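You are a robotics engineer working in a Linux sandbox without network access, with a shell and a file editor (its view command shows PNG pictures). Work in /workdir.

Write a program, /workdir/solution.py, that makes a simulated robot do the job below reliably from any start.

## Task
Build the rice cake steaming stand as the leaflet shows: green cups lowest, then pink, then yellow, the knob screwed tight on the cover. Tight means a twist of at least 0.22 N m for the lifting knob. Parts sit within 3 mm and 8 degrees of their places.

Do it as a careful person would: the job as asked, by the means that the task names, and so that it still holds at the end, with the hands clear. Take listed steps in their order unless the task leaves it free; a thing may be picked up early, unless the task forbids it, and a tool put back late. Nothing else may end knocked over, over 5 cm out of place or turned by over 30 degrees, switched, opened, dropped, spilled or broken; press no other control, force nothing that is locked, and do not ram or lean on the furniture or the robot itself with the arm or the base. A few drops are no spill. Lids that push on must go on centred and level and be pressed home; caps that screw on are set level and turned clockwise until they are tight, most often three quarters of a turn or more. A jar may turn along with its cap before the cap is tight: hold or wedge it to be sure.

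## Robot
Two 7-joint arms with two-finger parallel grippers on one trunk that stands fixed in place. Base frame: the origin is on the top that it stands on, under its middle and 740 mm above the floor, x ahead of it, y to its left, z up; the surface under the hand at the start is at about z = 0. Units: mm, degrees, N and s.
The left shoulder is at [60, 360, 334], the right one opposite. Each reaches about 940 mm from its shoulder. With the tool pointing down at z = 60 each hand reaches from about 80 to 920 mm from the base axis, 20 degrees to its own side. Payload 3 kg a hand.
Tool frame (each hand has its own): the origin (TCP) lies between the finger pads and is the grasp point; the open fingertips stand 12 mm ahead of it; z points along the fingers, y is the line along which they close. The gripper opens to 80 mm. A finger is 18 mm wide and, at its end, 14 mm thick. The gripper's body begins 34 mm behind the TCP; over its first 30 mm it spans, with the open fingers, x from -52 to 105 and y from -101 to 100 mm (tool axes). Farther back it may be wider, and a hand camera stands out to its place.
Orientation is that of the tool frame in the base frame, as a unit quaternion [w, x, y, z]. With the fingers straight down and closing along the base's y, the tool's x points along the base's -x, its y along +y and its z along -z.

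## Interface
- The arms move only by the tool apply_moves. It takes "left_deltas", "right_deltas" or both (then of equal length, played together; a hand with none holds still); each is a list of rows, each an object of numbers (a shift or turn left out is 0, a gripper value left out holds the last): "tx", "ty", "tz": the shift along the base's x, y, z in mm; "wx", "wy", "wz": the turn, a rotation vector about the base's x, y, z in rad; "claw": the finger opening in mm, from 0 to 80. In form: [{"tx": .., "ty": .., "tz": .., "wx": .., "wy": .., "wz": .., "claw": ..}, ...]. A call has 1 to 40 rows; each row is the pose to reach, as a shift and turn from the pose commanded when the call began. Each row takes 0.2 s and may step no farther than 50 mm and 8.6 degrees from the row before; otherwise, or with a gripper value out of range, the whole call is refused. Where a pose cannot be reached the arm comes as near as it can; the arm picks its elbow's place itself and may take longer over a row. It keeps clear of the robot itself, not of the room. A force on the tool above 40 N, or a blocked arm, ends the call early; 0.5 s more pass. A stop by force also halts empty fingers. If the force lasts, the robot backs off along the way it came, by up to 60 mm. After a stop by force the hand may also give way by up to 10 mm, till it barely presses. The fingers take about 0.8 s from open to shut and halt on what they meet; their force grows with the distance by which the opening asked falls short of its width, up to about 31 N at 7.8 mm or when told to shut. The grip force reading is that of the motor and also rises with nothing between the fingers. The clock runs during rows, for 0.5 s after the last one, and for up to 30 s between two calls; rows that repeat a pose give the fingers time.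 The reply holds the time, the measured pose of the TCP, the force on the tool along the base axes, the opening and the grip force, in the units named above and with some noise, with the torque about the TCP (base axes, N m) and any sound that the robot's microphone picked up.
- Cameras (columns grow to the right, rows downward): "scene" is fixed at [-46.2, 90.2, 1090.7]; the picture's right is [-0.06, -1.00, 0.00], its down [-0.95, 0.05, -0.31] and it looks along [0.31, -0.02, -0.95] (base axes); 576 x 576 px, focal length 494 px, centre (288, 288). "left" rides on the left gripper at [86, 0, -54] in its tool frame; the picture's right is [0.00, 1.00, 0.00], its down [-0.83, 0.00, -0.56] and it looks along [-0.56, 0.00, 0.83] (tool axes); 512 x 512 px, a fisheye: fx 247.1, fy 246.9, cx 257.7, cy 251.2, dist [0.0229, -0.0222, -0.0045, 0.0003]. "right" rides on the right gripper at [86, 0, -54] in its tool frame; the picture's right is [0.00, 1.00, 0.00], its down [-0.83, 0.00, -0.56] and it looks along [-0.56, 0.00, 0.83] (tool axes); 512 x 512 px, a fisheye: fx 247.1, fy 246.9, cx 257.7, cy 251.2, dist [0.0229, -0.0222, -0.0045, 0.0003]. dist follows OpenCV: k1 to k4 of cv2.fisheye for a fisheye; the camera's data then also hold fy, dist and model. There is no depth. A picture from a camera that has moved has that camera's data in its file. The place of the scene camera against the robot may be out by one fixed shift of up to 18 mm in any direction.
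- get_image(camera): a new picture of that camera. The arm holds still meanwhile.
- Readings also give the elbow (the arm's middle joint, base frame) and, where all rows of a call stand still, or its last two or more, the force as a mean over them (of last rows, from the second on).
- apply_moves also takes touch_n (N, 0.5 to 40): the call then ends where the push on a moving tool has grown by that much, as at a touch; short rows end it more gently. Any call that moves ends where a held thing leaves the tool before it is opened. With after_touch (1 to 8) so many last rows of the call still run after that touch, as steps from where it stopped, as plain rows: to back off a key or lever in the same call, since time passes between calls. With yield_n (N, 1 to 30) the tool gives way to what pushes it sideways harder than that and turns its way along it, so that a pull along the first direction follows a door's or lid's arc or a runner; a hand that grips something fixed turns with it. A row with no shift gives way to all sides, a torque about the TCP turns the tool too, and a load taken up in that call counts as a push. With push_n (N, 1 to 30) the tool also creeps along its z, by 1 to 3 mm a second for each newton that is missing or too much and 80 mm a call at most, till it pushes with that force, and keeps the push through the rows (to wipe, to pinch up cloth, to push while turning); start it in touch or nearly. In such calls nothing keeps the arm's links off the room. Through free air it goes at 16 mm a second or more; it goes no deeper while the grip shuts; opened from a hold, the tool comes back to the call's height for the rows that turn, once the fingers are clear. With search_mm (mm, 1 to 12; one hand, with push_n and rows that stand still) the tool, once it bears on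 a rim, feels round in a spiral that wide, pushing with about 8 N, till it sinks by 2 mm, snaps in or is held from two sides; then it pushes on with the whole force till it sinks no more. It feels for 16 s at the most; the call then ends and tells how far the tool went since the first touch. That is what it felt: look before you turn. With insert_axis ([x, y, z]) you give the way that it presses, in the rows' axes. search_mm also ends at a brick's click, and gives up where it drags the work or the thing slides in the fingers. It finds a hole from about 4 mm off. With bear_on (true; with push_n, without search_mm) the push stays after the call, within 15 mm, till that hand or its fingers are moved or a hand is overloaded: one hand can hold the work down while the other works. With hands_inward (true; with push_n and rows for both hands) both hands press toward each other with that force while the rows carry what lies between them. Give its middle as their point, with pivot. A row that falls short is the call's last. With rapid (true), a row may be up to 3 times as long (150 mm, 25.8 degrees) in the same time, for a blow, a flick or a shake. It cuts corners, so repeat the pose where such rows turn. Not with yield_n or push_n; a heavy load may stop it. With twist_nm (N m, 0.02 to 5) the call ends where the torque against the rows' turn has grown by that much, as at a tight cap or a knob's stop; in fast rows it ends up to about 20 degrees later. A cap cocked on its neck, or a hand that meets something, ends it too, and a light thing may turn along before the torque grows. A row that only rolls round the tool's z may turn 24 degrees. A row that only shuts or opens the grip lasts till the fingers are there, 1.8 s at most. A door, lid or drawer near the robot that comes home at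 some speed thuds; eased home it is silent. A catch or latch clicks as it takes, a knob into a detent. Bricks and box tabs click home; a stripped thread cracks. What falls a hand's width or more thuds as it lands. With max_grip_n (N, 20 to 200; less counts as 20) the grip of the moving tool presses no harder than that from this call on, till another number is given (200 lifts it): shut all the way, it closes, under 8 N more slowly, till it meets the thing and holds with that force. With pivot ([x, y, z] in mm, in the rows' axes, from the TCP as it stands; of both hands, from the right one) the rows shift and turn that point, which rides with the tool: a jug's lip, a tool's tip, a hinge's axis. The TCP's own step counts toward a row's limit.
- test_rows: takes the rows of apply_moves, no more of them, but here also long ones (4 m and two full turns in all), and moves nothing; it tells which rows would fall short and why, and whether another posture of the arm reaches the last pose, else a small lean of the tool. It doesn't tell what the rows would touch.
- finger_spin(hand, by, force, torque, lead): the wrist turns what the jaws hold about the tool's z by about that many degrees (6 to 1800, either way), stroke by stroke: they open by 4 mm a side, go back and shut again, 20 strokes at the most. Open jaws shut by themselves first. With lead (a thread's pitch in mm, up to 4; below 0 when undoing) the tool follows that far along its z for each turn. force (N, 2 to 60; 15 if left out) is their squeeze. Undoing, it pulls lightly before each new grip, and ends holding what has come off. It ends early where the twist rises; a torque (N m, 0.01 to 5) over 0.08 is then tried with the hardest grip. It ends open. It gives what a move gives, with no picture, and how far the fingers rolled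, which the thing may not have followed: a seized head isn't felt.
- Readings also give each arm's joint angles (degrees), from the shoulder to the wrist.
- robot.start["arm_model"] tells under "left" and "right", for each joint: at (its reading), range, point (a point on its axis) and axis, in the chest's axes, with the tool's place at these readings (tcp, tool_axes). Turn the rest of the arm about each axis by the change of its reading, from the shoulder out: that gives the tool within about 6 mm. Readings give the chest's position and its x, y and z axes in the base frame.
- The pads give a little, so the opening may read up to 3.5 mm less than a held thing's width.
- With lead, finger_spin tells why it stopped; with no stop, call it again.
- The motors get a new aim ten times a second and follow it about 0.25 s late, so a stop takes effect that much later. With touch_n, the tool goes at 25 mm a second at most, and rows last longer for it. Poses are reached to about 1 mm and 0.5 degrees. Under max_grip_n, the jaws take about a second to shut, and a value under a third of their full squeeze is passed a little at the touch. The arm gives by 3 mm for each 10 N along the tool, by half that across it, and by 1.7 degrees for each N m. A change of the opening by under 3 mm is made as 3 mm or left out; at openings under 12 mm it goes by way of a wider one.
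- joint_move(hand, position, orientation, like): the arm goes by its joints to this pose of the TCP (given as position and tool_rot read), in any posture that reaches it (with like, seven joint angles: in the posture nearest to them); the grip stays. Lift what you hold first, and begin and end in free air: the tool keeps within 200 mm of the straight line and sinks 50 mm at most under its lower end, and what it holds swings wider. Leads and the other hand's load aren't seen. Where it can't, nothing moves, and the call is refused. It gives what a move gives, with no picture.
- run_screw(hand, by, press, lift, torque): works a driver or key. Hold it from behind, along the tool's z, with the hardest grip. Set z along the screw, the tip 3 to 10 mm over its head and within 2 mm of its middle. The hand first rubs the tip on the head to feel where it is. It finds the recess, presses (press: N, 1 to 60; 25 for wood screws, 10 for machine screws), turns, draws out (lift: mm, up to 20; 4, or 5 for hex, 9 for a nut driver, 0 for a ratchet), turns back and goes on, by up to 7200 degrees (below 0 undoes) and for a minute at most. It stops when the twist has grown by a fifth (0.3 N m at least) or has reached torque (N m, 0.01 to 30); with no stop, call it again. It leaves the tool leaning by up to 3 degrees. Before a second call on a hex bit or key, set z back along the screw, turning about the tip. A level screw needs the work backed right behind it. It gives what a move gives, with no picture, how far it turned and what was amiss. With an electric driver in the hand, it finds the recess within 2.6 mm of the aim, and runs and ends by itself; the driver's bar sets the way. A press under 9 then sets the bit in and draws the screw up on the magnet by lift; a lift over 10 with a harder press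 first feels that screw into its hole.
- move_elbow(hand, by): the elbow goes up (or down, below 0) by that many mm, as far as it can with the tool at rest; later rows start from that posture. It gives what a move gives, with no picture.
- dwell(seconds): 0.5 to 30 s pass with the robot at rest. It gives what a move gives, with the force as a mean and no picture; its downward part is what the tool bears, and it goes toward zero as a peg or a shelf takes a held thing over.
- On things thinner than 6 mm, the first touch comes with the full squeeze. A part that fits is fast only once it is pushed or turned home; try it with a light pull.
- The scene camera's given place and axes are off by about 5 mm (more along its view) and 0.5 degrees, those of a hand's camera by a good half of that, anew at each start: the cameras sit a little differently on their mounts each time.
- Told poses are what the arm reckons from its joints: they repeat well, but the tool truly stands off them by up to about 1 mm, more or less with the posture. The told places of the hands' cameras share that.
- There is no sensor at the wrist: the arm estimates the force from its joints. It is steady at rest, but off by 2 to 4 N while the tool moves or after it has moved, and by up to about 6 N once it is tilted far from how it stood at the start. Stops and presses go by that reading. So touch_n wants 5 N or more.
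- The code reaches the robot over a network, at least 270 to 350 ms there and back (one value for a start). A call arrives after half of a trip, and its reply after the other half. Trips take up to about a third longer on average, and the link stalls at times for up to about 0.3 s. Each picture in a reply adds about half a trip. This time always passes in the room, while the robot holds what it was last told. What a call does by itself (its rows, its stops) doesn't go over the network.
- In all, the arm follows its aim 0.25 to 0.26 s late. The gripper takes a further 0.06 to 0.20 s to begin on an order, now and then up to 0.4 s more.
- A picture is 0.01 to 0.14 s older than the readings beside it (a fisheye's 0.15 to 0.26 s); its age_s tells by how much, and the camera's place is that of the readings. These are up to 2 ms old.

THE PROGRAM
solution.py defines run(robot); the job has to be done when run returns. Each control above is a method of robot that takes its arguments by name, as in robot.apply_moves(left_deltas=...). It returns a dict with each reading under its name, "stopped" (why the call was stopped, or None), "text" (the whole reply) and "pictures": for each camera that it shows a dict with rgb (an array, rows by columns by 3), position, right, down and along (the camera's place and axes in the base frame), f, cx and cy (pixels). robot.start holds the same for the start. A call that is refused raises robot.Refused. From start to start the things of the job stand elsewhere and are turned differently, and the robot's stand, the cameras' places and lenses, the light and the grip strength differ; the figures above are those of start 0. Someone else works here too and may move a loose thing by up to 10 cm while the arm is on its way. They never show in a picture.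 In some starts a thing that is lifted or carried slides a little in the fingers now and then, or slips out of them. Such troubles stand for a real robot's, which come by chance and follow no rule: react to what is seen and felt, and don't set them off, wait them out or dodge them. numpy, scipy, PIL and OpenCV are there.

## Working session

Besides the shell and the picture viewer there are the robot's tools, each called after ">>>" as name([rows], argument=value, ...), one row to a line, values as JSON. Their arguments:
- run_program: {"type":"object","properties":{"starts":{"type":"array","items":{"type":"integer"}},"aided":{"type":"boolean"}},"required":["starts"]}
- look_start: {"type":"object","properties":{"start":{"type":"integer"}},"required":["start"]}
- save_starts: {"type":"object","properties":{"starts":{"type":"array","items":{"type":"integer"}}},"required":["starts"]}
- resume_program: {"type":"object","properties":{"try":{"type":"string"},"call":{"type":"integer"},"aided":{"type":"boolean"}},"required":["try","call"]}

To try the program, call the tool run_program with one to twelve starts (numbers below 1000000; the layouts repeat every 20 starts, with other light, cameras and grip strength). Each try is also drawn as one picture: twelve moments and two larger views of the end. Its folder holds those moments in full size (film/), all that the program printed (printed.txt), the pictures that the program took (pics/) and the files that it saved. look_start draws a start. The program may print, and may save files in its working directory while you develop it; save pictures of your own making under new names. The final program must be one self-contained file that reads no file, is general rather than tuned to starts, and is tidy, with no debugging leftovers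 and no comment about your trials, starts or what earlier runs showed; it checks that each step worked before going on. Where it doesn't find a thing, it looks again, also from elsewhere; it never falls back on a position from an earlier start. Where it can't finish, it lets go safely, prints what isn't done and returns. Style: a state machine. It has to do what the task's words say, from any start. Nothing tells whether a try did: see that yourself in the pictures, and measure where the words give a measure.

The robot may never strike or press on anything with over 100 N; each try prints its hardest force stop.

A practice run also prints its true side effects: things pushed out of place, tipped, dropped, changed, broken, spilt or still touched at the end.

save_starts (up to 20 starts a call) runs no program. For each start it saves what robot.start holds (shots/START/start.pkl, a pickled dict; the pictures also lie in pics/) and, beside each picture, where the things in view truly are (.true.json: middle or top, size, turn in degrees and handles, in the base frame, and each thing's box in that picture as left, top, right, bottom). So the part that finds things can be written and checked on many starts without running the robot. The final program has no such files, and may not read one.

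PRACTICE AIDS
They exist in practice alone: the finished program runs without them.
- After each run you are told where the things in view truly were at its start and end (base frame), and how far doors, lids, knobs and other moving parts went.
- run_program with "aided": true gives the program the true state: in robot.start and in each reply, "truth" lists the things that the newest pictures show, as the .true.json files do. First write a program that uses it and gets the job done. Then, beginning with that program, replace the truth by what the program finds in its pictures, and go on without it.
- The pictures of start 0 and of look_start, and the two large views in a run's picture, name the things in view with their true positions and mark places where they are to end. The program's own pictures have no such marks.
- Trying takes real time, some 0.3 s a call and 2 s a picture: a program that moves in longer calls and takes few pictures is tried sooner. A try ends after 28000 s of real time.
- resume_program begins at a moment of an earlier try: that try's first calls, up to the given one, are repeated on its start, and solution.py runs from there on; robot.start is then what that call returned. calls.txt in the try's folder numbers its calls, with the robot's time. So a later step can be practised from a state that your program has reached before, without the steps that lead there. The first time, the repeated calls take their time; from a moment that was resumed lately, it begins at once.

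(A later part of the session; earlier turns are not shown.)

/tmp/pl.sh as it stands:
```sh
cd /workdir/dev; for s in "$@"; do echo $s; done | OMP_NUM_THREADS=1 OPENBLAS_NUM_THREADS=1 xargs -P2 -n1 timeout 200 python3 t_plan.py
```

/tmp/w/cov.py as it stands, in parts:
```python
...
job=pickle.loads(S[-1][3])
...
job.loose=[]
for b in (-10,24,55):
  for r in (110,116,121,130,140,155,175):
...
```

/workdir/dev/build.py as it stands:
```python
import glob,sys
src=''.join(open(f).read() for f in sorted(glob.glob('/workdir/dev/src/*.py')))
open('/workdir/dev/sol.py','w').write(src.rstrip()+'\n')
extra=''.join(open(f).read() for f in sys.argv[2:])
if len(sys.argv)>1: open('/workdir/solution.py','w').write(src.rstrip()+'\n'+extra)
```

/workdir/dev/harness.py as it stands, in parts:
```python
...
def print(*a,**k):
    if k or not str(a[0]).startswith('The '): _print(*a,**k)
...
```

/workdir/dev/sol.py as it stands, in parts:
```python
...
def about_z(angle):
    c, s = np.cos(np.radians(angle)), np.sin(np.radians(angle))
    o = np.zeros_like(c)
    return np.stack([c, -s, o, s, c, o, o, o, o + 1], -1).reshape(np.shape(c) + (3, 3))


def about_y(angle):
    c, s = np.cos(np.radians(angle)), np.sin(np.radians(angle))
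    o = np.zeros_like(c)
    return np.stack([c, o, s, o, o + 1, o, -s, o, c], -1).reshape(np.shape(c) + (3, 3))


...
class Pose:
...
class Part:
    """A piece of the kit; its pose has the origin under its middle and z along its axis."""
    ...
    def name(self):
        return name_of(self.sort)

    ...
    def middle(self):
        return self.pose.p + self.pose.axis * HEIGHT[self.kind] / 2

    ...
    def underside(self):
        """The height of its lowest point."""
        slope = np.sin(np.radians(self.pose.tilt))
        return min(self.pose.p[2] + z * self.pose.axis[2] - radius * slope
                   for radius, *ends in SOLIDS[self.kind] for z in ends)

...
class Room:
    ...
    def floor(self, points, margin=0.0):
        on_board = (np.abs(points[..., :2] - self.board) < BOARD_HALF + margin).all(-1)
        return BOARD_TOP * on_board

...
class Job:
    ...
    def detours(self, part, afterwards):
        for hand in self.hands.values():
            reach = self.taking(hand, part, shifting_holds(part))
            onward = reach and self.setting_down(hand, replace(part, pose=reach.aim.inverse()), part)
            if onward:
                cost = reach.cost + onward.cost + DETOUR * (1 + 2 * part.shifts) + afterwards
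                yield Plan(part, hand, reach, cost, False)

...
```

```bash
cd /workdir/dev; cp sol.py /tmp/w/sol_new.py; cp solution_v045.py sol.py; bash /tmp/pl.sh $(seq 1000 1019) > /tmp/w/old.txt 2>&1; cp /tmp/w/sol_new.py sol.py; python3 - <<'E'
import re
def rd(f):
    o={}
    for l in open(f):
        if l.startswith('10'): o[l[:4]]=l.strip()
        else: print(f,l.rstrip())
    return o
a,b=rd('/tmp/w/old.txt'),rd('/tmp/w/new.txt')
for k in sorted(a):
    x,y=(re.sub(r'^\d+ \d+ \d+s calls \d+ trav \d+ ','',z[k]) for z in (a,b))
    x,y=(re.sub(r' tilt (\d+)[^\]]*',r' \1',z).replace('shift ','') for z in (x,y))
    if x!=y: print(k,'\n  ',x,'\n  ',y)
E
```

```text
1000 
   slack 10 twist 154 r76 r212 r124 r147 r147 l84 r202 r120 r127 r415[pink cup [186.7  44.3   0. ] 0] r99 l516 r171 r92 r67 r78 l91 r83 
   slack 10 twist 154 r76 r212 r124 r147 r147 l84 r202 r120 r127 r415[pink cup [186.7  44.3   0. ] 0] r99 l530 r171 r92 r67 r78 l91 r83
1001 
   slack 10 twist 152 r59 r175 r133 r212 l214 l41 r199 r124 r142 r148 l498 r163 l100 r101 l107 l43 r90 
   slack 9 twist 155 r59 r175 r133 r212 l214 l41 r199 r124 r142 r148 l510 r163 l100 r101 l110 l43 r90
1002 
   slack 2 twist 109 r62 l230 r131 l233 r514 l49 l207 l127 r193 r99 r183 l195 r85 l123 r88 r60 r67 
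   slack 2 twist 110 r62 l230 r131 l233 r489 l49 l207 l127 r193 r99 r183 l195 r85 l123 r88 r60 r67
1003 
   slack 10 twist 92 r59 r182 r107 r177 l213 l50 r199 r99 r146 l161 r295 r156 r73 r112 l1119[yellow cup [ 212.1 -354.    10.2] 54] r71 r61 r647[knob [544.   45.7  18.1] 94] r585[knob [ 415.3 -139.1   21. ] 54] r43 
   slack 10 twist 92 r59 r182 r107 r177 l213 l50 r199 r99 r146 l161 r295 r156 r73 r112 l1116[yellow cup [ 212.1 -354.    10.2] 54] r71 r61 r647[knob [544.   45.7  18.1] 94] r585[knob [ 415.3 -139.1   21. ] 54] r43
1004 
   slack 0 twist 154 r54 r174 l212 r206 l601[green cup [205.3 -58.   10.4] 55] r137 l69 r193 r102 r162 l149 l494 r160 l102 r92 r642 r63 r90 
   slack 0 twist 154 r54 r174 l212 r206 l601[green cup [205.3 -58.   10.4] 55] r137 l69 r193 r102 r162 l149 l532 r160 l102 r92 r1043[yellow cup [ 235.  -375.9   10.2] 54] r52 r63 r90
1005 
   slack 0 twist 164 l103 l240 r224 l364[green cup [ 198.6 -173.2    0. ] 0] r164 l822[green cup [ 197. -275.   21.] 90] r175 l71 l216 l140 r157 r154 r366[tier [214.4 239.7  13.9] 10] l33 l243 r174 r119 r937[yellow cup [ 204.1 -490.    10.2] 54] l65 l54 l121 
   slack 0 twist 164 l103 l240 r224 l364[green cup [ 198.6 -173.2    0. ] 0] r164 l885[green cup [ 197. -275.   21.] 90] r182 l71 l216 l140 r157 r154 r366[tier [214.4 239.7  13.9] 10] l33 l243 r174 r119 r937[yellow cup [ 204.1 -490.    10.2] 54] l65 l54 l121
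1008 
   slack 0 twist 164 r62 l217 r146 r152 l189 l33 l186 l138 r198 r800 r86 l197 r108 l132 l119 l40 l101 
   slack 0 twist 164 r62 l217 r146 r152 l189 l33 l186 l138 r198 r854 r86 l197 r108 l132 l119 l40 l101
1009 
   slack 0 twist 104 r62 l208 r132 l546[green cup [ 211.3 -189.    10.4] 55] l129 r562 l54 l199 r133 r171 l1016[pink cup [ 208.1 -265.    10.2] 54] r170 r241 l203 l98 l132 r97 r76 r84 
   slack 1 twist 105 r62 l208 r132 l546[green cup [ 211.3 -189.    10.4] 55] l129 r538 l54 l199 r133 r171 l1034[pink cup [ 208.1 -265.    10.2] 54] r170 r241 l203 l98 l132 r97 r76 r84
1010 
   slack 1 twist 104 r62 l254 r145 l206 r509 l53 l210 r138 r159 l168 r190 l200 l100 l122 r98 r57 r84 
   slack 1 twist 77 r62 l254 r145 l206 r446 l53 l210 r138 r159 l168 r190 l200 l100 l122 r98 r57 r84
1011 
   slack 10 twist 153 r58 r203 r131 r160 l165 l55 r194 r123 r146 l1078[pink cup [ 211.3 -291.    10.4] 55] r170 l468 r174 r69 r95 l282 r84 l84 
   slack 10 twist 153 r58 r203 r131 r160 l165 l55 r194 r123 r146 l1078[pink cup [ 211.3 -291.    10.4] 55] r170 l468 r174 r69 r95 l329 r84 l84
1012 
   slack 10 twist 71 r63 l224 l139 l188 l237 l30 l204 l126 r191 r104 r189 l196 r87 r189 l193 l34 l73 
   slack 10 twist 71 r63 l224 l139 l188 l237 l30 l204 l126 r191 r104 r189 l196 r87 r189 l202 l35 l73
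1013 
   slack 10 twist 96 r58 r176 r106 r263 l510[green cup [ 211.3 -131.    10.4] 55] l117 l45 r195 r115 r141 l156 r237 r169 r68 r97 r131 l72 l74 
   slack 10 twist 96 r58 r176 r106 r263 l510[green cup [ 211.3 -131.    10.4] 55] l117 l45 r195 r115 r141 l162 r237 r169 r68 r97 r131 l72 l74
1015 
   slack 3 twist 161 r83 r172 l146 r244 l436[pink cup [ 274.  -338.7   14. ] 0] l1335[green cup [ 203.3 -359.    10.4] 55] l136 l44 r198 r108 r151 r156 l616 r171 l113 r116 r85 r77 r80 
   slack 3 twist 161 r83 r172 l146 r244 l436[pink cup [ 274.  -338.7   14. ] 0] l1343[green cup [ 203.3 -359.    10.4] 55] l196 l45 r198 r108 r151 r156 l616 r171 l113 r116 r85 r77 r80
1016 
   slack 1 twist 148 r131 r212 r161 l190 l628[green cup [ 236.  -274.9   10.2] 54] r103 l132 r198 r125 l158 l136 l455 r180 r78 l133 r452[yellow cup [205.3  63.   10.4] 55] r57 r111 r121 
   slack 1 twist 148 r131 r212 r161 l190 l655[green cup [ 236.  -274.9   10.2] 54] r103 l132 r198 r125 l158 l136 l455 r180 r78 l133 r452[yellow cup [205.3  63.   10.4] 55] r57 r111 r121
1017 
   slack 9 twist 97 r62 l218 l140 r172 r241 l47 l195 r127 l166 r138 r447[tier [215.1 289.5  13.6] 10] l47 l193 l105 r198 r1142[yellow cup [ 206.2 -374.     8.2] 38] r195 l58 r111 
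   slack 9 twist 97 r62 l218 l140 r172 r241 l47 l195 r127 l166 r138 r447[tier [215.1 289.5  13.6] 10] l47 l193 l105 r198 r1161[yellow cup [ 206.2 -374.     8.2] 38] r195 l58 r111
1018 
   slack 10 twist 153 r70 r182 r124 r150 r197 l65 r197 r107 r155 l244 l467 r167 r68 r88 r464[yellow cup [188.1  89.2   0. ] 0] r80 r61 l71 
   slack 10 twist 153 r70 r182 r124 r150 r197 l65 r197 r107 r155 l255 l488 r167 r68 r88 r464[yellow cup [188.1  89.2   0. ] 0] r80 r61 l71
1019 
   slack 0 twist 163 l49 l197 l124 r216 l263 r128 l218 r133 r156 r641 l570 l181 r113 l148 r98 r60 r96 
   slack 0 twist 109 l49 l197 l124 r216 l263 r128 l218 r133 r156 r626 r508[tier [254.6 374.6  11.6] 10] l77 l186 r113 l148 r98 r60 r96
```

```bash
cd /workdir/dev; python3 - <<'E'
s=open('/tmp/w/cov.py').read()
s=s[:s.index('for b in (-10')]+'''
side=int(sys.argv[2]); tilt=float(sys.argv[3])
job.stack=job.stack[:7]
for p in job.stack: p.pose=p.pose+np.array([70,0,0])
for b in (15,50):
  for r in (125,145,165,185,205,230):
    row=[]
    for way in range(0,360,30):
        p=np.array([60,-360,0])+about_z(b)@[r,0,0]
        part=Part('cup',Pose(np.zeros(3),about_z(b+way)@about_y(tilt)),'pink',True)
        part.pose+=np.r_[p[:2]-part.middle[:2],job.room.floor(p)-part.underside()]
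        job.loose=[part]
        plans=list(job.detours(part,0))
        row.append(min(plans,key=lambda p:p.cost) if plans else None)
    print(tilt,b,r,' '.join(f'{p.hand.name[0]}{p.cost:4.0f}' if p else '  -  ' for p in row),flush=True)
'''
open('/tmp/w/cov2.py','w').write(s)
E
export OMP_NUM_THREADS=1 OPENBLAS_NUM_THREADS=1; (python3 /tmp/w/cov2.py sol.py 1 54 | tail -12 > /tmp/w/c54.txt) & (python3 /tmp/w/cov2.py sol.py 1 90 | tail -12 > /tmp/w/c90.txt); wait; cat /tmp/w/c54.txt /tmp/w/c90.txt
```

```text
54.0 15 125 l 400 l 512   -     -     -   l1285 l1162 l1318   -     -     -   l 593
54.0 15 145 l 348 l 343 l 501   -     -   l1048 l 991 l 993   -     -   r 689 l 366
54.0 15 165 r 286 l 298 l 344   -   l 779 l 969 l 934 l 923 l 836   -   r 454 l 329
54.0 15 185 r 250 r 259 l 294 l1245 l 528 l 731 l 947 l 927 l 627 l1151 r 374 r 259
54.0 15 205 r 240 r 248 l 302 l 341 l 427 l 464 l 712 r 780 l 467 l 446 r 331 r 248
54.0 15 230 r 239 r 237 r 257 l 302 l 334 l 369 l 438 l 626 l 390 l 374 r 258 r 237
54.0 50 125 l 354 r 597   -     -     -   l1249 l1116 l1260   -     -     -   l 487
54.0 50 145 l 288 r 370 l 821   -   l1159 l 972 l 910 l1004 l1297   -   l 453 l 295
54.0 50 165 l 290 l 354 l 583   -   l 772 l 900 l 899 l 961 l1223   -   l 315 l 288
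54.0 50 185 r 289 r 303 l 402 l1160 l 544 l 667 l 918 l 704 l 685   -   l 296 l 293
54.0 50 205 r 300 r 287 l 357 l 436 l 447 l 455 l 642 l 437 l 460 l 400 l 288 r 287
54.0 50 230 r 308 r 277 l 347 l 358 l 358 l 426 l 449 l 389 l 365 l 341 r 297 r 277
90.0 15 125 l 508 l 616   -     -     -     -   l1318   -     -     -     -   l 614
90.0 15 145 l 484 l 477 l 711   -     -   l1234 l1152 l1144   -     -   r 824 l 511
90.0 15 165 r 399 l 413 l 481   -   l1015 l 777 l 944 l1034 l1036   -   r 564 r 447
90.0 15 185 r 369 r 377 l 410 l 627 l 759 l 666 l 680 l 726 l 704 l 772 r 486 r 377
90.0 15 205 r 359 r 366 l 410 l 484 l 597 l 578 l 598 l 627 l 558 l 605 r 430 r 367
90.0 15 230 r 355 r 357 r 376 l 413 l 530 l 547 l 552 l 575 l 537 l 530 r 376 r 357
90.0 50 125 l 464 l 573   -     -     -     -   l1271   -     -     -     -   l 568
90.0 50 145 l 433 r 483 l1097   -     -   l 891 l1057 l 905   -     -   l 617 l 438
90.0 50 165 l 431 r 498 r 705   -   l 992 l 752 l 945 l 781 r1528   -   l 467 l 436
90.0 50 185 l 456 r 476 l 593 l 739 l 694 l 623 l 713 l 672 l 823   -   l 444 l 429
90.0 50 205 l 456 r 462 l 551 l 617 l 539 l 539 l 635 l 566 l 591 l 505 l 491 l 455
90.0 50 230 l 455 r 447 l 525 l 537 l 541 l 579 l 579 l 541 l 542 l 469 l 458 r 448
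```

```bash
cd /workdir/dev; python3 build.py x; diff solution_v045.py /workdir/solution.py; awk 'length>120' /workdir/solution.py; cp /workdir/solution.py solution_v050.py
```

```text
282c282
< COLUMN = (100, 170, 260, 320), (84, 92, 92, 110)        # under a shoulder: heights and radii
---
> COLUMN = (100, 170, 260, 320), (98, 92, 92, 110)        # under a shoulder: heights and radii
1285c1285,1286
<     """Any holds with the fingers closing about level, to put a part down better."""
---
>     """Any holds with the fingers closing about level, to put a part down better. Where there is no
>     room for the hand, the very tips of the fingers will do."""
1288,1292c1289,1298
<     leans = range(-20, 21, 10) if part.kind in PLATES else range(-50, 33, 4 if askew else 8)
<     height = HOLD_HEIGHT[part.kind] if part.kind in PLATES else np.mean(SOLIDS[part.kind][1][1:])
<     for heading, lean, rise in itertools.product(headings, leans, (0,) if part.kind in PLATES else (3, 9)):
<         hold = part.pose.inverse() @ Pose(part.pose.place(height * UP) + rise * UP, tool_axes(heading, lean))
<         costs = [cost + 400 * (tilt > max(0, part.pose.tilt - 20))
---
>     if part.kind in PLATES:
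>         leans, height, offsets = range(-20, 21, 10), HOLD_HEIGHT[part.kind], [(0, 0)]
>     else:
>         leans = range(-50, 33, 4) if askew else range(-58, 33, 8)
>         height, offsets = np.mean(SOLIDS[part.kind][1][1:]), [(3, 0), (9, 0), (9, 9)]
>     for heading, lean, (rise, short) in itertools.product(headings, leans, offsets):
>         R = tool_axes(heading, lean)
>         at = part.pose.place(height * UP) + rise * UP - short * unit(R[:, 2] * [1, 1, 0])
>         hold = part.pose.inverse() @ Pose(at, R)
>         costs = [cost + 400 * (tilt > max(0, part.pose.tilt - 20)) + 0.5 * abs(lean) + 6 * rise + 14 * short
1297c1303
<             yield Reach([over(tool, part), tool], min(costs) + 0.5 * abs(lean) + 6 * rise + 8 * abs(roll), aim)
---
>             yield Reach([over(tool, part), tool], min(costs) + 8 * abs(roll), aim)
```

>>> run_program(starts=[200,201,202,203,204,205,206,207,208,209])

```text
start 200: the program ran to its end; ended at 949 s after 504 calls; force stops 0; side effects: none; picture: runs/050_start200/film.png
truly, at the start (base frame, mm): steaming tier middle [237.0, 472.0, 36.0], turned 118.0 degrees; green cake cup middle [378.0, -92.0, 29.0], turned -105.0 degrees; green cake cup middle [300.0, -92.0, 29.0], turned -91.0 degrees; green cake cup middle [373.0, -264.0, 29.0], turned -146.0 degrees; green cake cup middle [300.0, -22.0, 29.0], turned -12.0 degrees; steaming tier middle [514.0, 481.0, 36.0], turned 32.0 degrees; pink cake cup middle [455.0, -35.0, 29.0], turned -90.0 degrees; pink cake cup middle [187.0, 44.0, 15.0], turned -175.0 degrees; pink cake cup middle [474.0, -97.0, 29.0], turned 84.0 degrees; pink cake cup middle [459.0, -344.0, 15.0], turned 64.0 degrees; steaming tier middle [295.0, 268.0, 36.0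], turned -90.0 degrees; yellow cake cup middle [222.0, -109.0, 29.0], turned 70.0 degrees; yellow cake cup middle [465.0, -223.0, 29.0], turned -60.0 degrees; yellow cake cup middle [381.0, -20.0, 29.0], turned 43.0 degrees; yellow cake cup middle [370.0, -191.0, 29.0], turned -90.0 degrees; drip cover middle [552.0, 220.0, 23.0], turned -30.0 degrees
truly, at the end (base frame, mm): steaming tier middle [305.0, 100.0, 146.0], turned 90.0 degrees; green cake cup middle [271.0, 67.0, 42.0], turned -152.0 degrees; green cake cup middle [340.0, 133.0, 42.0], turned -17.0 degrees; green cake cup middle [339.0, 65.0, 42.0], turned -153.0 degrees; green cake cup middle [271.0, 133.0, 42.0], turned 149.0 degrees; steaming tier middle [306.0, 100.0, 102.0], turned 0.0 degrees; pink cake cup middle [272.0, 133.0, 86.0], turned 47.0 degrees; pink cake cup middle [340.0, 66.0, 86.0], turned -155.0 degrees; pink cake cup middle [340.0, 134.0, 86.0], turned 78.0 degrees; pink cake cup middle [271.0, 65.0, 86.0], turned -10.0 degrees; steaming tier middle [306.0, 100.0, 58.0], turned -90.0 degrees; yellow cake cup middle [340.0, 66.0, 130.0], turned -44.0 degrees; yellow cake cup middle [271.0, 66.0, 130.0], turned 124.0 degrees; drip cover middle [305.0, 100.0, 179.0], turned -90.0 degrees; lifting knob middle [305.0, 100.0, 203.0], turned 129.0 degrees; snake plant middle [610.0, -640.0, 250.0], turned -60.0 degrees
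The tier is in place.
The green cup is in place.
The green cup is in place.
The green cup is in place.
The green cup is in place.
Setback: something slipped out of the left hand.
The tier is in place.
The pink cup is in place.
The pink cup is in place.
The pink cup is in place.
The pink cup is in place.
Setback: something slipped out of the left hand.
The tier is in place.
The yellow cup is in place.
The yellow cup is in place.
The yellow cup is in place.
The yellow cup is in place.
The cover is in place.
The knob is in place.
The knob is tight: it bore 0.47 N m.

start 201: the program ran to its end; ended at 1108 s after 568 calls; force stops 0; side effects: none; picture: runs/050_start201/film.png
truly, at the start (base frame, mm): steaming tier middle [251.0, 447.0, 36.0], turned 29.0 degrees; green cake cup middle [505.0, -399.0, 15.0], turned -160.0 degrees; green cake cup middle [323.0, -135.0, 29.0], turned 143.0 degrees; green cake cup middle [496.0, -257.0, 29.0], turned -154.0 degrees; steaming tier middle [495.0, 458.0, 36.0], turned 155.0 degrees; pink cake cup middle [430.0, -55.0, 29.0], turned -16.0 degrees; pink cake cup middle [189.0, -104.0, 15.0], turned -15.0 degrees; pink cake cup middle [373.0, -412.0, 15.0], turned -173.0 degrees; pink cake cup middle [455.0, -163.0, 29.0], turned -90.0 degrees; steaming tier middle [295.0, 218.0, 36.0], turned -90.0 degrees; yellow cake cup middle [245.0, -271.0, 29.0], turned -165.0 degrees; yellow cake cup middle [385.0, -298.0, 29.0], turned -46.0 degrees; yellow cake cup middle [503.0, -73.0, 29.0], turned -101.0 degrees; yellow cake cup middle [346.0, -224.0, 29.0], turned -73.0 degrees; drip cover middle [494.0, 221.0, 25.0], turned -113.0 degrees; lifting knob middle [517.0, 68.0, 28.0], turned 41.0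 degrees
truly, at the end (base frame, mm): steaming tier middle [305.0, 50.0, 146.0], turned -180.0 degrees; green cake cup middle [272.0, 83.0, 42.0], turned -91.0 degrees; green cake cup middle [340.0, 83.0, 42.0], turned 98.0 degrees; green cake cup middle [341.0, 15.0, 42.0], turned 118.0 degrees; steaming tier middle [306.0, 49.0, 102.0], turned 90.0 degrees; pink cake cup middle [272.0, 84.0, 86.0], turned 127.0 degrees; pink cake cup middle [339.0, 83.0, 86.0], turned 14.0 degrees; steaming tier middle [306.0, 49.0, 58.0], turned -90.0 degrees; yellow cake cup middle [272.0, 84.0, 130.0], turned -107.0 degrees; yellow cake cup middle [339.0, 85.0, 130.0], turned -166.0 degrees; drip cover middle [306.0, 50.0, 179.0], turned -91.0 degrees; lifting knob middle [305.0, 50.0, 203.0], turned 168.0 degrees; snake plant middle [610.0, -690.0, 250.0], turned -60.0 degrees
The tier is in place.
Setback: the fingers missed the green cup.
The green cup is in place.
The green cup is in place.
The green cup is in place.
The green cup is in place.
The tier is in place.
Setback: something slipped out of the right hand.
The pink cup is in place.
The pink cup is in place.
The pink cup is in place.
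The pink cup is in place.
The tier is in place.
The yellow cup is in place.
The yellow cup is in place.
Setback: something slipped out of the right hand.
The yellow cup is in place.
The yellow cup is in place.
The cover is in place.
The knob is in place.
The knob is tight: it bore 0.38 N m.

start 202: the program ran to its end; ended at 945 s after 487 calls; force stops 0; side effects: none; picture: runs/050_start202/film.png
truly, at the start (base frame, mm): steaming tier middle [243.0, 320.0, 36.0], turned 79.0 degrees; green cake cup middle [391.0, -211.0, 29.0], turned 97.0 degrees; green cake cup middle [191.0, -107.0, 15.0], turned -162.0 degrees; green cake cup middle [459.0, -487.0, 16.0], turned 7.0 degrees; green cake cup middle [209.0, -480.0, 16.0], turned -69.0 degrees; steaming tier middle [533.0, 352.0, 36.0], turned 127.0 degrees; pink cake cup middle [510.0, -292.0, 29.0], turned 11.0 degrees; pink cake cup middle [266.0, -194.0, 29.0], turned 144.0 degrees; pink cake cup middle [362.0, -446.0, 29.0], turned 51.0 degrees; pink cake cup middle [454.0, -119.0, 29.0], turned -163.0 degrees; steaming tier middle [295.0, 118.0, 36.0], turned -90.0 degrees; yellow cake cup middle [293.0, -278.0, 29.0], turned -147.0 degrees; yellow cake cup middle [460.0, -395.0, 29.0], turned -75.0 degrees; yellow cake cup middle [442.0, -327.0, 29.0], turned -66.0 degrees; yellow cake cup middle [341.0, -355.0, 29.0], turned -159.0 degrees; drip cover middle [504.0, 116.0, 25.0], turned 89.0 degrees
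truly, at the end (base frame, mm): steaming tier middle [306.0, -48.0, 146.0], turned 89.0 degrees; green cake cup middle [270.0, -81.0, 42.0], turned -22.0 degrees; green cake cup middle [273.0, -13.0, 42.0], turned 16.0 degrees; green cake cup middle [339.0, -84.0, 42.0], turned 58.0 degrees; steaming tier middle [306.0, -48.0, 102.0], turned 89.0 degrees; pink cake cup middle [274.0, -14.0, 86.0], turned -57.0 degrees; pink cake cup middle [272.0, -82.0, 86.0], turned 119.0 degrees; pink cake cup middle [340.0, -82.0, 86.0], turned 134.0 degrees; steaming tier middle [306.0, -48.0, 58.0], turned -93.0 degrees; yellow cake cup middle [271.0, -82.0, 130.0], turned 47.0 degrees; yellow cake cup middle [340.0, -16.0, 130.0], turned 44.0 degrees; yellow cake cup middle [273.0, -14.0, 130.0], turned -35.0 degrees; yellow cake cup middle [340.0, -83.0, 130.0], turned 45.0 degrees; drip cover middle [306.0, -48.0, 179.0], turned 89.0 degrees; lifting knob middle [306.0, -49.0, 203.0], turned 127.0 degrees; snake plant middle [610.0, -790.0, 250.0], turned -60.0 degrees
The tier is in place.
The green cup is in place.
The green cup is in place.
Setback: the fingers missed the green cup.
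The green cup is in place.
The green cup is in place.
The tier is in place.
The pink cup is in place.
The pink cup is in place.
The pink cup is in place.
The pink cup is in place.
The tier is in place.
The yellow cup is in place.
The yellow cup is in place.
The yellow cup is in place.
The yellow cup is in place.
The cover is in place.
The knob is in place.
The knob is tight: it bore 0.36 N m.

start 203: the program ran to its end; ended at 1068 s after 545 calls; force stops 0; side effects: none; picture: runs/050_start203/film.png
truly, at the start (base frame, mm): steaming tier middle [279.0, 385.0, 36.0], turned -176.0 degrees; green cake cup middle [370.0, -163.0, 29.0], turned -90.0 degrees; green cake cup middle [232.0, -67.0, 29.0], turned -88.0 degrees; green cake cup middle [509.0, -251.0, 29.0], turned 90.0 degrees; green cake cup middle [197.0, -279.0, 16.0], turned 41.0 degrees; steaming tier middle [464.0, 348.0, 36.0], turned 84.0 degrees; pink cake cup middle [455.0, -85.0, 29.0], turned -90.0 degrees; pink cake cup middle [198.0, -186.0, 16.0], turned 170.0 degrees; pink cake cup middle [409.0, -403.0, 15.0], turned -84.0 degrees; pink cake cup middle [431.0, -163.0, 29.0], turned -94.0 degrees; steaming tier middle [295.0, 218.0, 36.0], turned -90.0 degrees; yellow cake cup middle [200.0, -354.0, 19.0], turned -17.0 degrees; yellow cake cup middle [479.0, -308.0, 29.0], turned -173.0 degrees; yellow cake cup middle [370.0, -85.0, 29.0], turned -90.0 degrees; yellow cake cup middle [372.0, -278.0, 29.0], turned 71.0 degrees; drip cover middle [503.0, 174.0, 25.0], turned 6.0 degrees
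truly, at the end (base frame, mm): steaming tier middle [308.0, 53.0, 146.0], turned 78.0 degrees; green cake cup middle [348.0, 80.0, 42.0], turned -27.0 degrees; green cake cup middle [267.0, 27.0, 42.0], turned 85.0 degrees; steaming tier middle [308.0, 53.0, 102.0], turned -12.0 degrees; pink cake cup middle [267.0, 27.0, 86.0], turned 178.0 degrees; pink cake cup middle [349.0, 79.0, 86.0], turned -111.0 degrees; steaming tier middle [308.0, 54.0, 58.0], turned -102.0 degrees; yellow cake cup middle [267.0, 27.0, 130.0], turned 148.0 degrees; drip cover middle [308.0, 53.0, 179.0], turned -12.0 degrees; lifting knob middle [308.0, 53.0, 203.0], turned 57.0 degrees; snake plant middle [610.0, -690.0, 250.0], turned -60.0 degrees
The tier is in place.
The green cup is in place.
The green cup is in place.
The green cup is in place.
The green cup is in place.
The tier is in place.
The pink cup is in place.
The pink cup is in place.
The pink cup is in place.
The pink cup is in place.
The tier is in place.
The yellow cup is in place.
The yellow cup is in place.
The yellow cup is in place.
Setback: the yellow cup is not where it was.
The yellow cup is in place.
The cover is in place.
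The knob is in place.
The knob is tight: it bore 0.40 N m.

start 204: the program ran to its end; ended at 1140 s after 561 calls; force stops 0; side effects: none; picture: runs/050_start204/film.png
truly, at the start (base frame, mm): steaming tier middle [250.0, 441.0, 36.0], turned -49.0 degrees; green cake cup middle [392.0, -146.0, 29.0], turned -123.0 degrees; green cake cup middle [193.0, -58.0, 19.0], turned -48.0 degrees; green cake cup middle [503.0, -387.0, 16.0], turned 82.0 degrees; green cake cup middle [197.0, -272.0, 16.0], turned -109.0 degrees; steaming tier middle [544.0, 407.0, 35.0], turned 13.0 degrees; pink cake cup middle [395.0, -389.0, 16.0], turned -165.0 degrees; pink cake cup middle [273.0, -288.0, 29.0], turned 11.0 degrees; pink cake cup middle [390.0, -68.0, 29.0], turned 174.0 degrees; pink cake cup middle [455.0, -163.0, 29.0], turned -90.0 degrees; steaming tier middle [223.0, 202.0, 36.0], turned 3.0 degrees; yellow cake cup middle [235.0, -388.0, 19.0], turned 105.0 degrees; yellow cake cup middle [455.0, -319.0, 29.0], turned -90.0 degrees; yellow cake cup middle [514.0, -129.0, 29.0], turned 91.0 degrees; yellow cake cup middle [370.0, -241.0, 29.0], turned -90.0 degrees; drip cover middle [492.0, 189.0, 25.0], turned 173.0 degrees
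truly, at the end (base frame, mm): steaming tier middle [306.0, 47.0, 146.0], turned 88.0 degrees; green cake cup middle [272.0, 15.0, 42.0], turned 82.0 degrees; green cake cup middle [341.0, 81.0, 42.0], turned -100.0 degrees; steaming tier middle [307.0, 47.0, 102.0], turned -2.0 degrees; pink cake cup middle [272.0, 13.0, 86.0], turned -173.0 degrees; pink cake cup middle [343.0, 79.0, 86.0], turned -104.0 degrees; steaming tier middle [306.0, 47.0, 58.0], turned -2.0 degrees; yellow cake cup middle [271.0, 13.0, 130.0], turned -174.0 degrees; yellow cake cup middle [342.0, 79.0, 130.0], turned -172.0 degrees; drip cover middle [306.0, 47.0, 179.0], turned 179.0 degrees; lifting knob middle [306.0, 47.0, 203.0], turned -29.0 degrees; snake plant middle [610.0, -690.0, 250.0], turned -60.0 degrees
The tier is in place.
The green cup is in place.
The green cup is in place.
The green cup is in place.
The green cup is in place.
The tier is in place.
The pink cup is in place.
The pink cup is in place.
The pink cup is in place.
The pink cup is in place.
The tier is in place.
The yellow cup is in place.
The yellow cup is in place.
The yellow cup is in place.
Setback: no yellow cup can be reached.
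The yellow cup is in place.
The cover is in place.
The knob is in place.
The knob is tight: it bore 0.37 N m.

start 205: the program ran to its end; ended at 1103 s after 576 calls; force stops 0; side effects: none; picture: runs/050_start205/film.png
truly, at the start (base frame, mm): steaming tier middle [210.0, 239.0, 35.0], turned -155.0 degrees; green cake cup middle [350.0, -276.0, 29.0], turned 5.0 degrees; green cake cup middle [198.0, -173.0, 16.0], turned 45.0 degrees; green cake cup middle [356.0, -606.0, 15.0], turned -70.0 degrees; green cake cup middle [182.0, -275.0, 21.0], turned 88.0 degrees; steaming tier middle [453.0, 280.0, 35.0], turned -87.0 degrees; pink cake cup middle [455.0, -285.0, 29.0], turned -90.0 degrees; pink cake cup middle [294.0, -507.0, 29.0], turned 141.0 degrees; pink cake cup middle [415.0, -370.0, 29.0], turned 85.0 degrees; pink cake cup middle [499.0, -357.0, 29.0], turned 46.0 degrees; steaming tier middle [265.0, 34.0, 36.0], turned 179.0 degrees; yellow cake cup middle [192.0, -490.0, 19.0], turned 141.0 degrees; yellow cake cup middle [494.0, -454.0, 29.0], turned -154.0 degrees; yellow cake cup middle [471.0, -561.0, 29.0], turned -115.0 degrees; yellow cake cup middle [347.0, -426.0, 29.0], turned -10.0 degrees; drip cover middle [527.0, 27.0, 25.0], turned 180.0 degrees
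truly, at the end (base frame, mm): steaming tier middle [308.0, -151.0, 146.0], turned 178.0 degrees; green cake cup middle [342.0, -187.0, 42.0], turned 47.0 degrees; green cake cup middle [275.0, -117.0, 42.0], turned 105.0 degrees; steaming tier middle [308.0, -151.0, 102.0], turned 178.0 degrees; pink cake cup middle [276.0, -117.0, 86.0], turned 68.0 degrees; pink cake cup middle [341.0, -186.0, 86.0], turned -142.0 degrees; steaming tier middle [308.0, -151.0, 58.0], turned 178.0 degrees; yellow cake cup middle [342.0, -185.0, 130.0], turned -72.0 degrees; yellow cake cup middle [276.0, -116.0, 130.0], turned -131.0 degrees; drip cover middle [308.0, -151.0, 179.0], turned 178.0 degrees; lifting knob middle [308.0, -151.0, 203.0], turned 104.0 degrees; glazed planter middle [620.0, 600.0, 85.0], turned -90.0 degrees
The tier is in place.
The green cup is in place.
The green cup is in place.
The green cup is in place.
The green cup is in place.
The tier is in place.
The pink cup is in place.
The pink cup is in place.
The pink cup is in place.
The pink cup is in place.
The tier is in place.
The yellow cup is in place.
The yellow cup is in place.
The yellow cup is in place.
The yellow cup is in place.
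The cover is in place.
The knob is in place.
The knob is tight: it bore 0.39 N m.

start 206: the program ran to its end; ended at 1010 s after 519 calls; force stops 0; side effects: none; picture: runs/050_start206/film.png
truly, at the start (base frame, mm): steaming tier middle [278.0, 452.0, 36.0], turned 86.0 degrees; green cake cup middle [475.0, 37.0, 29.0], turned 160.0 degrees; green cake cup middle [198.0, 19.0, 16.0], turned -124.0 degrees; green cake cup middle [502.0, -194.0, 29.0], turned -169.0 degrees; green cake cup middle [219.0, -257.0, 29.0], turned 101.0 degrees; steaming tier middle [528.0, 458.0, 36.0], turned 107.0 degrees; pink cake cup middle [434.0, -52.0, 29.0], turned -178.0 degrees; pink cake cup middle [307.0, -169.0, 29.0], turned 78.0 degrees; pink cake cup middle [370.0, -269.0, 29.0], turned -90.0 degrees; pink cake cup middle [404.0, -367.0, 15.0], turned -122.0 degrees; steaming tier middle [218.0, 270.0, 36.0], turned -99.0 degrees; yellow cake cup middle [238.0, -53.0, 29.0], turned 2.0 degrees; yellow cake cup middle [502.0, -309.0, 29.0], turned 30.0 degrees; yellow cake cup middle [350.0, -35.0, 29.0], turned 150.0 degrees; yellow cake cup middle [370.0, -191.0, 29.0], turned -90.0 degrees; drip cover middle [496.0, 273.0, 25.0], turned 178.0 degrees
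truly, at the end (base frame, mm): steaming tier middle [306.0, 100.0, 146.0], turned -90.0 degrees; green cake cup middle [271.0, 66.0, 42.0], turned -95.0 degrees; green cake cup middle [340.0, 66.0, 42.0], turned -42.0 degrees; steaming tier middle [305.0, 101.0, 58.0], turned 1.0 degrees; pink cake cup middle [341.0, 135.0, 86.0], turned 129.0 degrees; pink cake cup middle [272.0, 66.0, 86.0], turned 94.0 degrees; pink cake cup middle [338.0, 66.0, 86.0], turned -106.0 degrees; steaming tier middle [305.0, 100.0, 102.0], turned 179.0 degrees; yellow cake cup middle [340.0, 66.0, 130.0], turned 56.0 degrees; yellow cake cup middle [272.0, 67.0, 130.0], turned 39.0 degrees; yellow cake cup middle [341.0, 134.0, 130.0], turned -45.0 degrees; drip cover middle [306.0, 100.0, 179.0], turned 179.0 degrees; lifting knob middle [305.0, 101.0, 203.0], turned 153.0 degrees; snake plant middle [610.0, -640.0, 250.0], turned -60.0 degrees
Setback: the tier is not where it was.
The tier is in place.
The green cup is in place.
The green cup is in place.
The green cup is in place.
The green cup is in place.
The tier is in place.
The pink cup is in place.
The pink cup is in place.
The pink cup is in place.
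The pink cup is in place.
The tier is in place.
The yellow cup is in place.
The yellow cup is in place.
The yellow cup is in place.
The yellow cup is in place.
The cover is in place.
The knob is in place.
The knob is tight: it bore 0.54 N m.

start 207: the program ran to its end; ended at 1011 s after 519 calls; force stops 0; side effects: none; picture: runs/050_start207/film.png
truly, at the start (base frame, mm): steaming tier middle [204.0, 608.0, 34.0], turned -116.0 degrees; green cake cup middle [429.0, 26.0, 29.0], turned 47.0 degrees; green cake cup middle [187.0, 179.0, 15.0], turned 155.0 degrees; green cake cup middle [370.0, -185.0, 19.0], turned 120.0 degrees; green cake cup middle [283.0, -189.0, 20.0], turned -180.0 degrees; steaming tier middle [529.0, 596.0, 36.0], turned -12.0 degrees; pink cake cup middle [373.0, 134.0, 29.0], turned 37.0 degrees; pink cake cup middle [198.0, -150.0, 16.0], turned -156.0 degrees; pink cake cup middle [474.0, -197.0, 15.0], turned 10.0 degrees; pink cake cup middle [460.0, 96.0, 29.0], turned 86.0 degrees; steaming tier middle [295.0, 418.0, 36.0], turned -90.0 degrees; yellow cake cup middle [232.0, 28.0, 29.0], turned -96.0 degrees; yellow cake cup middle [435.0, -60.0, 29.0], turned -104.0 degrees; yellow cake cup middle [457.0, 187.0, 29.0], turned 56.0 degrees; yellow cake cup middle [370.0, -41.0, 29.0], turned -90.0 degrees; drip cover middle [457.0, 418.0, 25.0], turned -90.0 degrees
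truly, at the end (base frame, mm): steaming tier middle [306.0, 250.0, 102.0], turned 178.0 degrees; green cake cup middle [271.0, 217.0, 42.0], turned -108.0 degrees; green cake cup middle [339.0, 215.0, 42.0], turned -21.0 degrees; steaming tier middle [306.0, 250.0, 58.0], turned -91.0 degrees; pink cake cup middle [339.0, 215.0, 86.0], turned 134.0 degrees; pink cake cup middle [270.0, 217.0, 86.0], turned 9.0 degrees; steaming tier middle [306.0, 251.0, 146.0], turned -91.0 degrees; yellow cake cup middle [272.0, 217.0, 130.0], turned 146.0 degrees; yellow cake cup middle [340.0, 215.0, 130.0], turned -119.0 degrees; drip cover middle [306.0, 251.0, 179.0], turned 179.0 degrees; lifting knob middle [305.0, 251.0, 203.0], turned -167.0 degrees; snake plant middle [610.0, -490.0, 250.0], turned -60.0 degrees
The tier is in place.
The green cup is in place.
The green cup is in place.
The green cup is in place.
The green cup is in place.
The tier is in place.
The pink cup is in place.
The pink cup is in place.
The pink cup is in place.
The pink cup is in place.
The tier is in place.
The yellow cup is in place.
The yellow cup is in place.
The yellow cup is in place.
The yellow cup is in place.
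The cover is in place.
The knob is in place.
The knob is tight: it bore 0.31 N m.

start 208: the program ran to its end; ended at 927 s after 474 calls; force stops 0; side effects: none; picture: runs/050_start208/film.png
truly, at the start (base frame, mm): steaming tier middle [295.0, 287.0, 36.0], turned -90.0 degrees; green cake cup middle [467.0, -507.0, 15.0], turned -29.0 degrees; green cake cup middle [228.0, -176.0, 29.0], turned 12.0 degrees; green cake cup middle [455.0, -341.0, 29.0], turned -90.0 degrees; green cake cup middle [308.0, -400.0, 29.0], turned -123.0 degrees; steaming tier middle [546.0, 272.0, 34.0], turned 171.0 degrees; pink cake cup middle [464.0, -163.0, 29.0], turned -45.0 degrees; pink cake cup middle [192.0, -400.0, 15.0], turned -17.0 degrees; pink cake cup middle [380.0, -458.0, 29.0], turned 38.0 degrees; pink cake cup middle [488.0, -255.0, 29.0], turned -122.0 degrees; steaming tier middle [295.0, 118.0, 36.0], turned -90.0 degrees; yellow cake cup middle [250.0, -330.0, 29.0], turned 108.0 degrees; yellow cake cup middle [389.0, -378.0, 29.0], turned 36.0 degrees; yellow cake cup middle [348.0, -208.0, 29.0], turned -179.0 degrees; yellow cake cup middle [386.0, -289.0, 29.0], turned 96.0 degrees; drip cover middle [517.0, 90.0, 25.0], turned -86.0 degrees
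truly, at the end (base frame, mm): steaming tier middle [306.0, -50.0, 146.0], turned -91.0 degrees; green cake cup middle [272.0, -17.0, 42.0], turned 158.0 degrees; steaming tier middle [306.0, -51.0, 102.0], turned 90.0 degrees; pink cake cup middle [272.0, -17.0, 86.0], turned 167.0 degrees; steaming tier middle [306.0, -51.0, 58.0], turned -90.0 degrees; yellow cake cup middle [272.0, -15.0, 130.0], turned -174.0 degrees; drip cover middle [306.0, -50.0, 179.0], turned -92.0 degrees; lifting knob middle [306.0, -51.0, 203.0], turned -135.0 degrees
Setback: the fingers missed the tier.
The tier is in place.
The green cup is in place.
The green cup is in place.
The green cup is in place.
The green cup is in place.
The tier is in place.
The pink cup is in place.
The pink cup is in place.
The pink cup is in place.
The pink cup is in place.
The tier is in place.
The yellow cup is in place.
The yellow cup is in place.
The yellow cup is in place.
The yellow cup is in place.
The cover is in place.
The knob is in place.
The knob is tight: it bore 0.27 N m.

start 209: the program ran to its end; ended at 1396 s after 679 calls; force stops 1, the hardest at 40 N; side effects: none; picture: runs/050_start209/film.png
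truly, at the start (base frame, mm): steaming tier middle [233.0, 343.0, 36.0], turned 70.0 degrees; green cake cup middle [396.0, -493.0, 15.0], turned -50.0 degrees; green cake cup middle [199.0, -189.0, 19.0], turned -112.0 degrees; green cake cup middle [462.0, -307.0, 29.0], turned 127.0 degrees; green cake cup middle [223.0, -433.0, 29.0], turned -25.0 degrees; steaming tier middle [457.0, 287.0, 36.0], turned -90.0 degrees; pink cake cup middle [485.0, -163.0, 29.0], turned 57.0 degrees; pink cake cup middle [196.0, -265.0, 19.0], turned -6.0 degrees; pink cake cup middle [370.0, -419.0, 29.0], turned -90.0 degrees; pink cake cup middle [383.0, -252.0, 29.0], turned -20.0 degrees; steaming tier middle [295.0, 118.0, 36.0], turned -90.0 degrees; yellow cake cup middle [304.0, -277.0, 29.0], turned 159.0 degrees; yellow cake cup middle [487.0, -462.0, 29.0], turned 167.0 degrees; yellow cake cup middle [387.0, -154.0, 29.0], turned -99.0 degrees; yellow cake cup middle [385.0, -329.0, 29.0], turned 57.0 degrees; drip cover middle [551.0, 69.0, 23.0], turned -30.0 degrees
truly, at the end (base frame, mm): steaming tier middle [305.0, -50.0, 146.0], turned 90.0 degrees; green cake cup middle [340.0, -82.0, 42.0], turned -14.0 degrees; steaming tier middle [306.0, -50.0, 102.0], turned -91.0 degrees; pink cake cup middle [340.0, -84.0, 86.0], turned -105.0 degrees; steaming tier middle [305.0, -49.0, 58.0], turned -89.0 degrees; yellow cake cup middle [271.0, -15.0, 130.0], turned 101.0 degrees; drip cover middle [306.0, -50.0, 179.0], turned -90.0 degrees; lifting knob middle [306.0, -50.0, 203.0], turned -135.0 degrees; snake plant middle [610.0, -790.0, 250.0], turned -60.0 degrees
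The tier is in place.
The green cup is in place.
The green cup is in place.
The green cup is in place.
The green cup is in place.
The tier is in place.
The pink cup is in place.
The pink cup is in place.
Setback: something slipped out of the left hand.
The pink cup is in place.
Setback: the pink cup is not where it was.
The pink cup is in place.
The tier is in place.
The yellow cup is in place.
The yellow cup is in place.
The yellow cup is in place.
The yellow cup is in place.
The cover is in place.
The knob is in place.
The knob is tight: it bore 0.32 N m.
```

```bash
cd /workdir/dev; cmp /workdir/solution.py solution_v050.py && echo solution_is_v050; cat tiers.py; python3 tiers.py 050; grep -n -i -v -E "^[0-9]+ [0-9.]+ s (joint_move|get_image|apply_moves)$" ../runs/050_start209/calls.txt | head; ls ../runs/050_start209/film
```

```text
solution_is_v050
import sys,glob,json,numpy as np
from PIL import Image, ImageDraw
Y={0:100,1:50,2:-50,3:50,4:50,5:-147,6:100,7:250,8:-50,9:-50,10:-50,11:50,12:-50,13:50,14:0,15:50,16:150,17:-50,18:50,19:-50}
runs=sorted(glob.glob(f'/workdir/runs/{sys.argv[1]}_start*'))
S=200; W=Image.new('RGB',(len(runs)*S,3*S))
for i,r in enumerate(runs):
    s=int(r.split('start')[-1])
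    for k,z in enumerate((56.7,100.7,144.7)):
        spot=np.array([306,Y[s%20],z]); best=None
        for f in sorted(glob.glob(r+'/pics/*.json'),key=lambda f:int(f.split('/')[-1].split('_')[0])):
            if 'true' in f or 'scene' in f: continue
            j=json.load(open(f)); p=np.array(j['position']); a=np.array(j['along']); d=spot-p
            if np.linalg.norm(d-(d@a)*a)<14 and abs(np.linalg.norm(d)-max(200,260-z))<12: best=f
        if best:
            im=Image.open(best[:-4]+'png').convert('RGB').crop((151,146,361,356)).resize((S,S),Image.LANCZOS)
            ImageDraw.Draw(im).text((3,3),f'{s} {best.split("/")[-1][:-5]}',fill=(255,255,0)); W.paste(im,(i*S,k*S))
W.save('/tmp/tier_views.png')
00_0s.png
01_46s.png
02_90s.png
03_147s.png
04_232s.png
05_326s.png
06_507s.png
07_661s.png
08_813s.png
09_1001s.png
10_1171s.png
11_1396s.png
```

View /workdir/runs/050_start209/film.png

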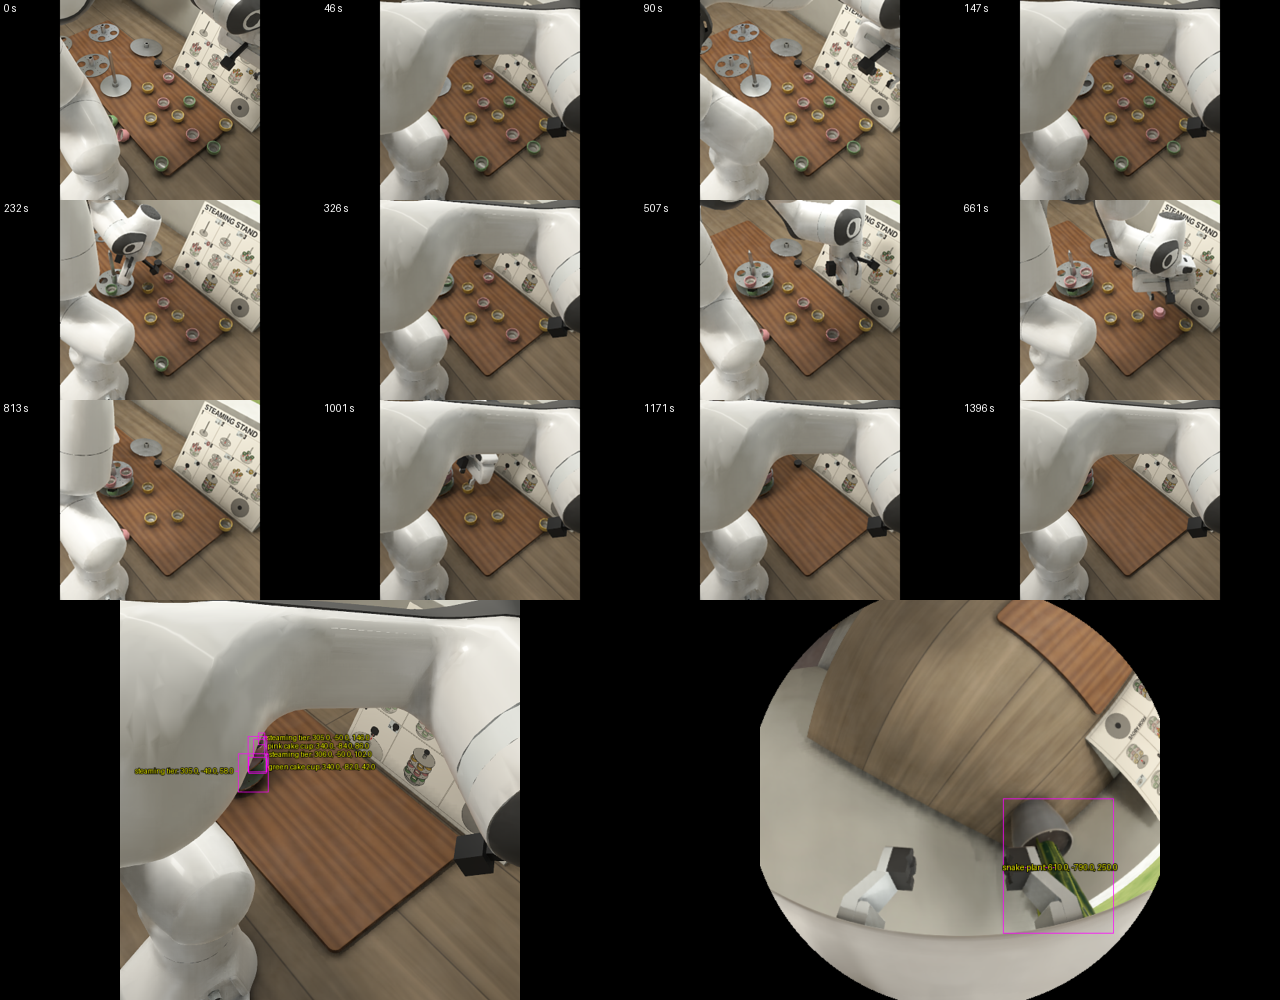

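```bash
cd /workdir/runs/050_start209; cmp /workdir/solution.py /workdir/dev/solution_v050.py && echo solution_is_v050; ls; ls pics | grep png | tail -14 | tr '\n' ' '; echo; tail -75 calls.txt | awk '{printf "%s %s %s %.1f | ", $1,$2,substr($4,1,5),$2-p; p=$2} END{print ""}'; cat pics/$(ls pics | grep json | tail -1) | head -c 600
```

```text
solution_is_v050
calls.txt
film
film.png
pics
printed.txt
solution.py
614_right.png 619_right.png 624_right.png 628_left.png 633_left.png 637_left.png 646_left.png 649_right.png 654_right.png 657_right.png 664_right.png 676_right.png 679_right.png 740_right.png 
605 1211.8 apply 1211.8 | 606 1216.9 apply 5.1 | 607 1217.9 apply 1.0 | 608 1219.0 apply 1.1 | 609 1221.5 apply 2.5 | 610 1230.4 apply 8.9 | 611 1232.7 apply 2.3 | 612 1235.0 apply 2.3 | 613 1236.1 apply 1.1 | 614 1237.1 apply 1.0 | 615 1237.5 get_i 0.4 | 616 1239.4 joint 1.9 | 617 1240.4 apply 1.0 | 618 1240.8 get_i 0.4 | 619 1242.5 apply 1.7 | 620 1245.7 apply 3.2 | 621 1247.2 apply 1.5 | 622 1249.2 apply 2.0 | 623 1254.4 apply 5.2 | 624 1256.7 apply 2.3 | 625 1258.3 apply 1.6 | 626 1261.4 apply 3.1 | 627 1262.5 apply 1.1 | 628 1264.6 apply 2.1 | 629 1269.7 apply 5.1 | 630 1272.1 apply 2.4 | 631 1273.9 apply 1.8 | 632 1277.1 apply 3.2 | 633 1278.2 apply 1.1 | 634 1280.1 apply 1.9 | 635 1288.8 apply 8.7 | 636 1291.1 apply 2.3 | 637 1292.9 apply 1.8 | 638 1296.1 apply 3.2 | 639 1297.3 apply 1.2 | 640 1299.5 apply 2.2 | 641 1305.9 apply 6.4 | 642 1308.2 apply 2.3 | 643 1309.9 apply 1.7 | 644 1313.0 apply 3.1 | 645 1314.2 apply 1.2 | 646 1315.7 apply 1.5 | 647 1320.8 apply 5.1 | 648 1323.1 apply 2.3 | 649 1324.8 apply 1.7 | 650 1327.9 apply 3.1 | 651 1329.0 apply 1.1 | 652 1330.5 apply 1.5 | 653 1335.7 apply 5.2 | 654 1338.0 apply 2.3 | 655 1339.7 apply 1.7 | 656 1342.8 apply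 3.1 | 657 1343.9 apply 1.1 | 658 1345.9 apply 2.0 | 659 1352.6 apply 6.7 | 660 1354.9 apply 2.3 | 661 1356.8 apply 1.9 | 662 1359.9 apply 3.1 | 663 1361.0 apply 1.1 | 664 1362.5 apply 1.5 | 665 1371.0 apply 8.5 | 666 1373.2 apply 2.2 | 667 1374.9 apply 1.7 | 668 1377.9 apply 3.0 | 669 1379.0 apply 1.1 | 670 1380.5 apply 1.5 | 671 1381.8 apply 1.3 | 672 1384.0 apply 2.2 | 673 1385.7 apply 1.7 | 674 1387.0 apply 1.3 | 675 1388.2 apply 1.2 | 676 1390.3 joint 2.1 | 677 1390.7 get_i 0.4 | 678 1393.6 joint 2.9 | 679 1396.3 joint 2.7 | 
{"position": [384.7, -159.1, 272.7], "right": [-0.8026, -0.5965, 0.0], "down": [-0.2601, 0.35, 0.8999], "along": [-0.5368, 0.7223, -0.4362], "f": 247.1, "cx": 257.7, "cy": 251.2, "fy": 246.9, "dist": [0.0229, -0.0222, -0.0045, 0.0003], "model": "fisheye", "age_s": 0.219}
```

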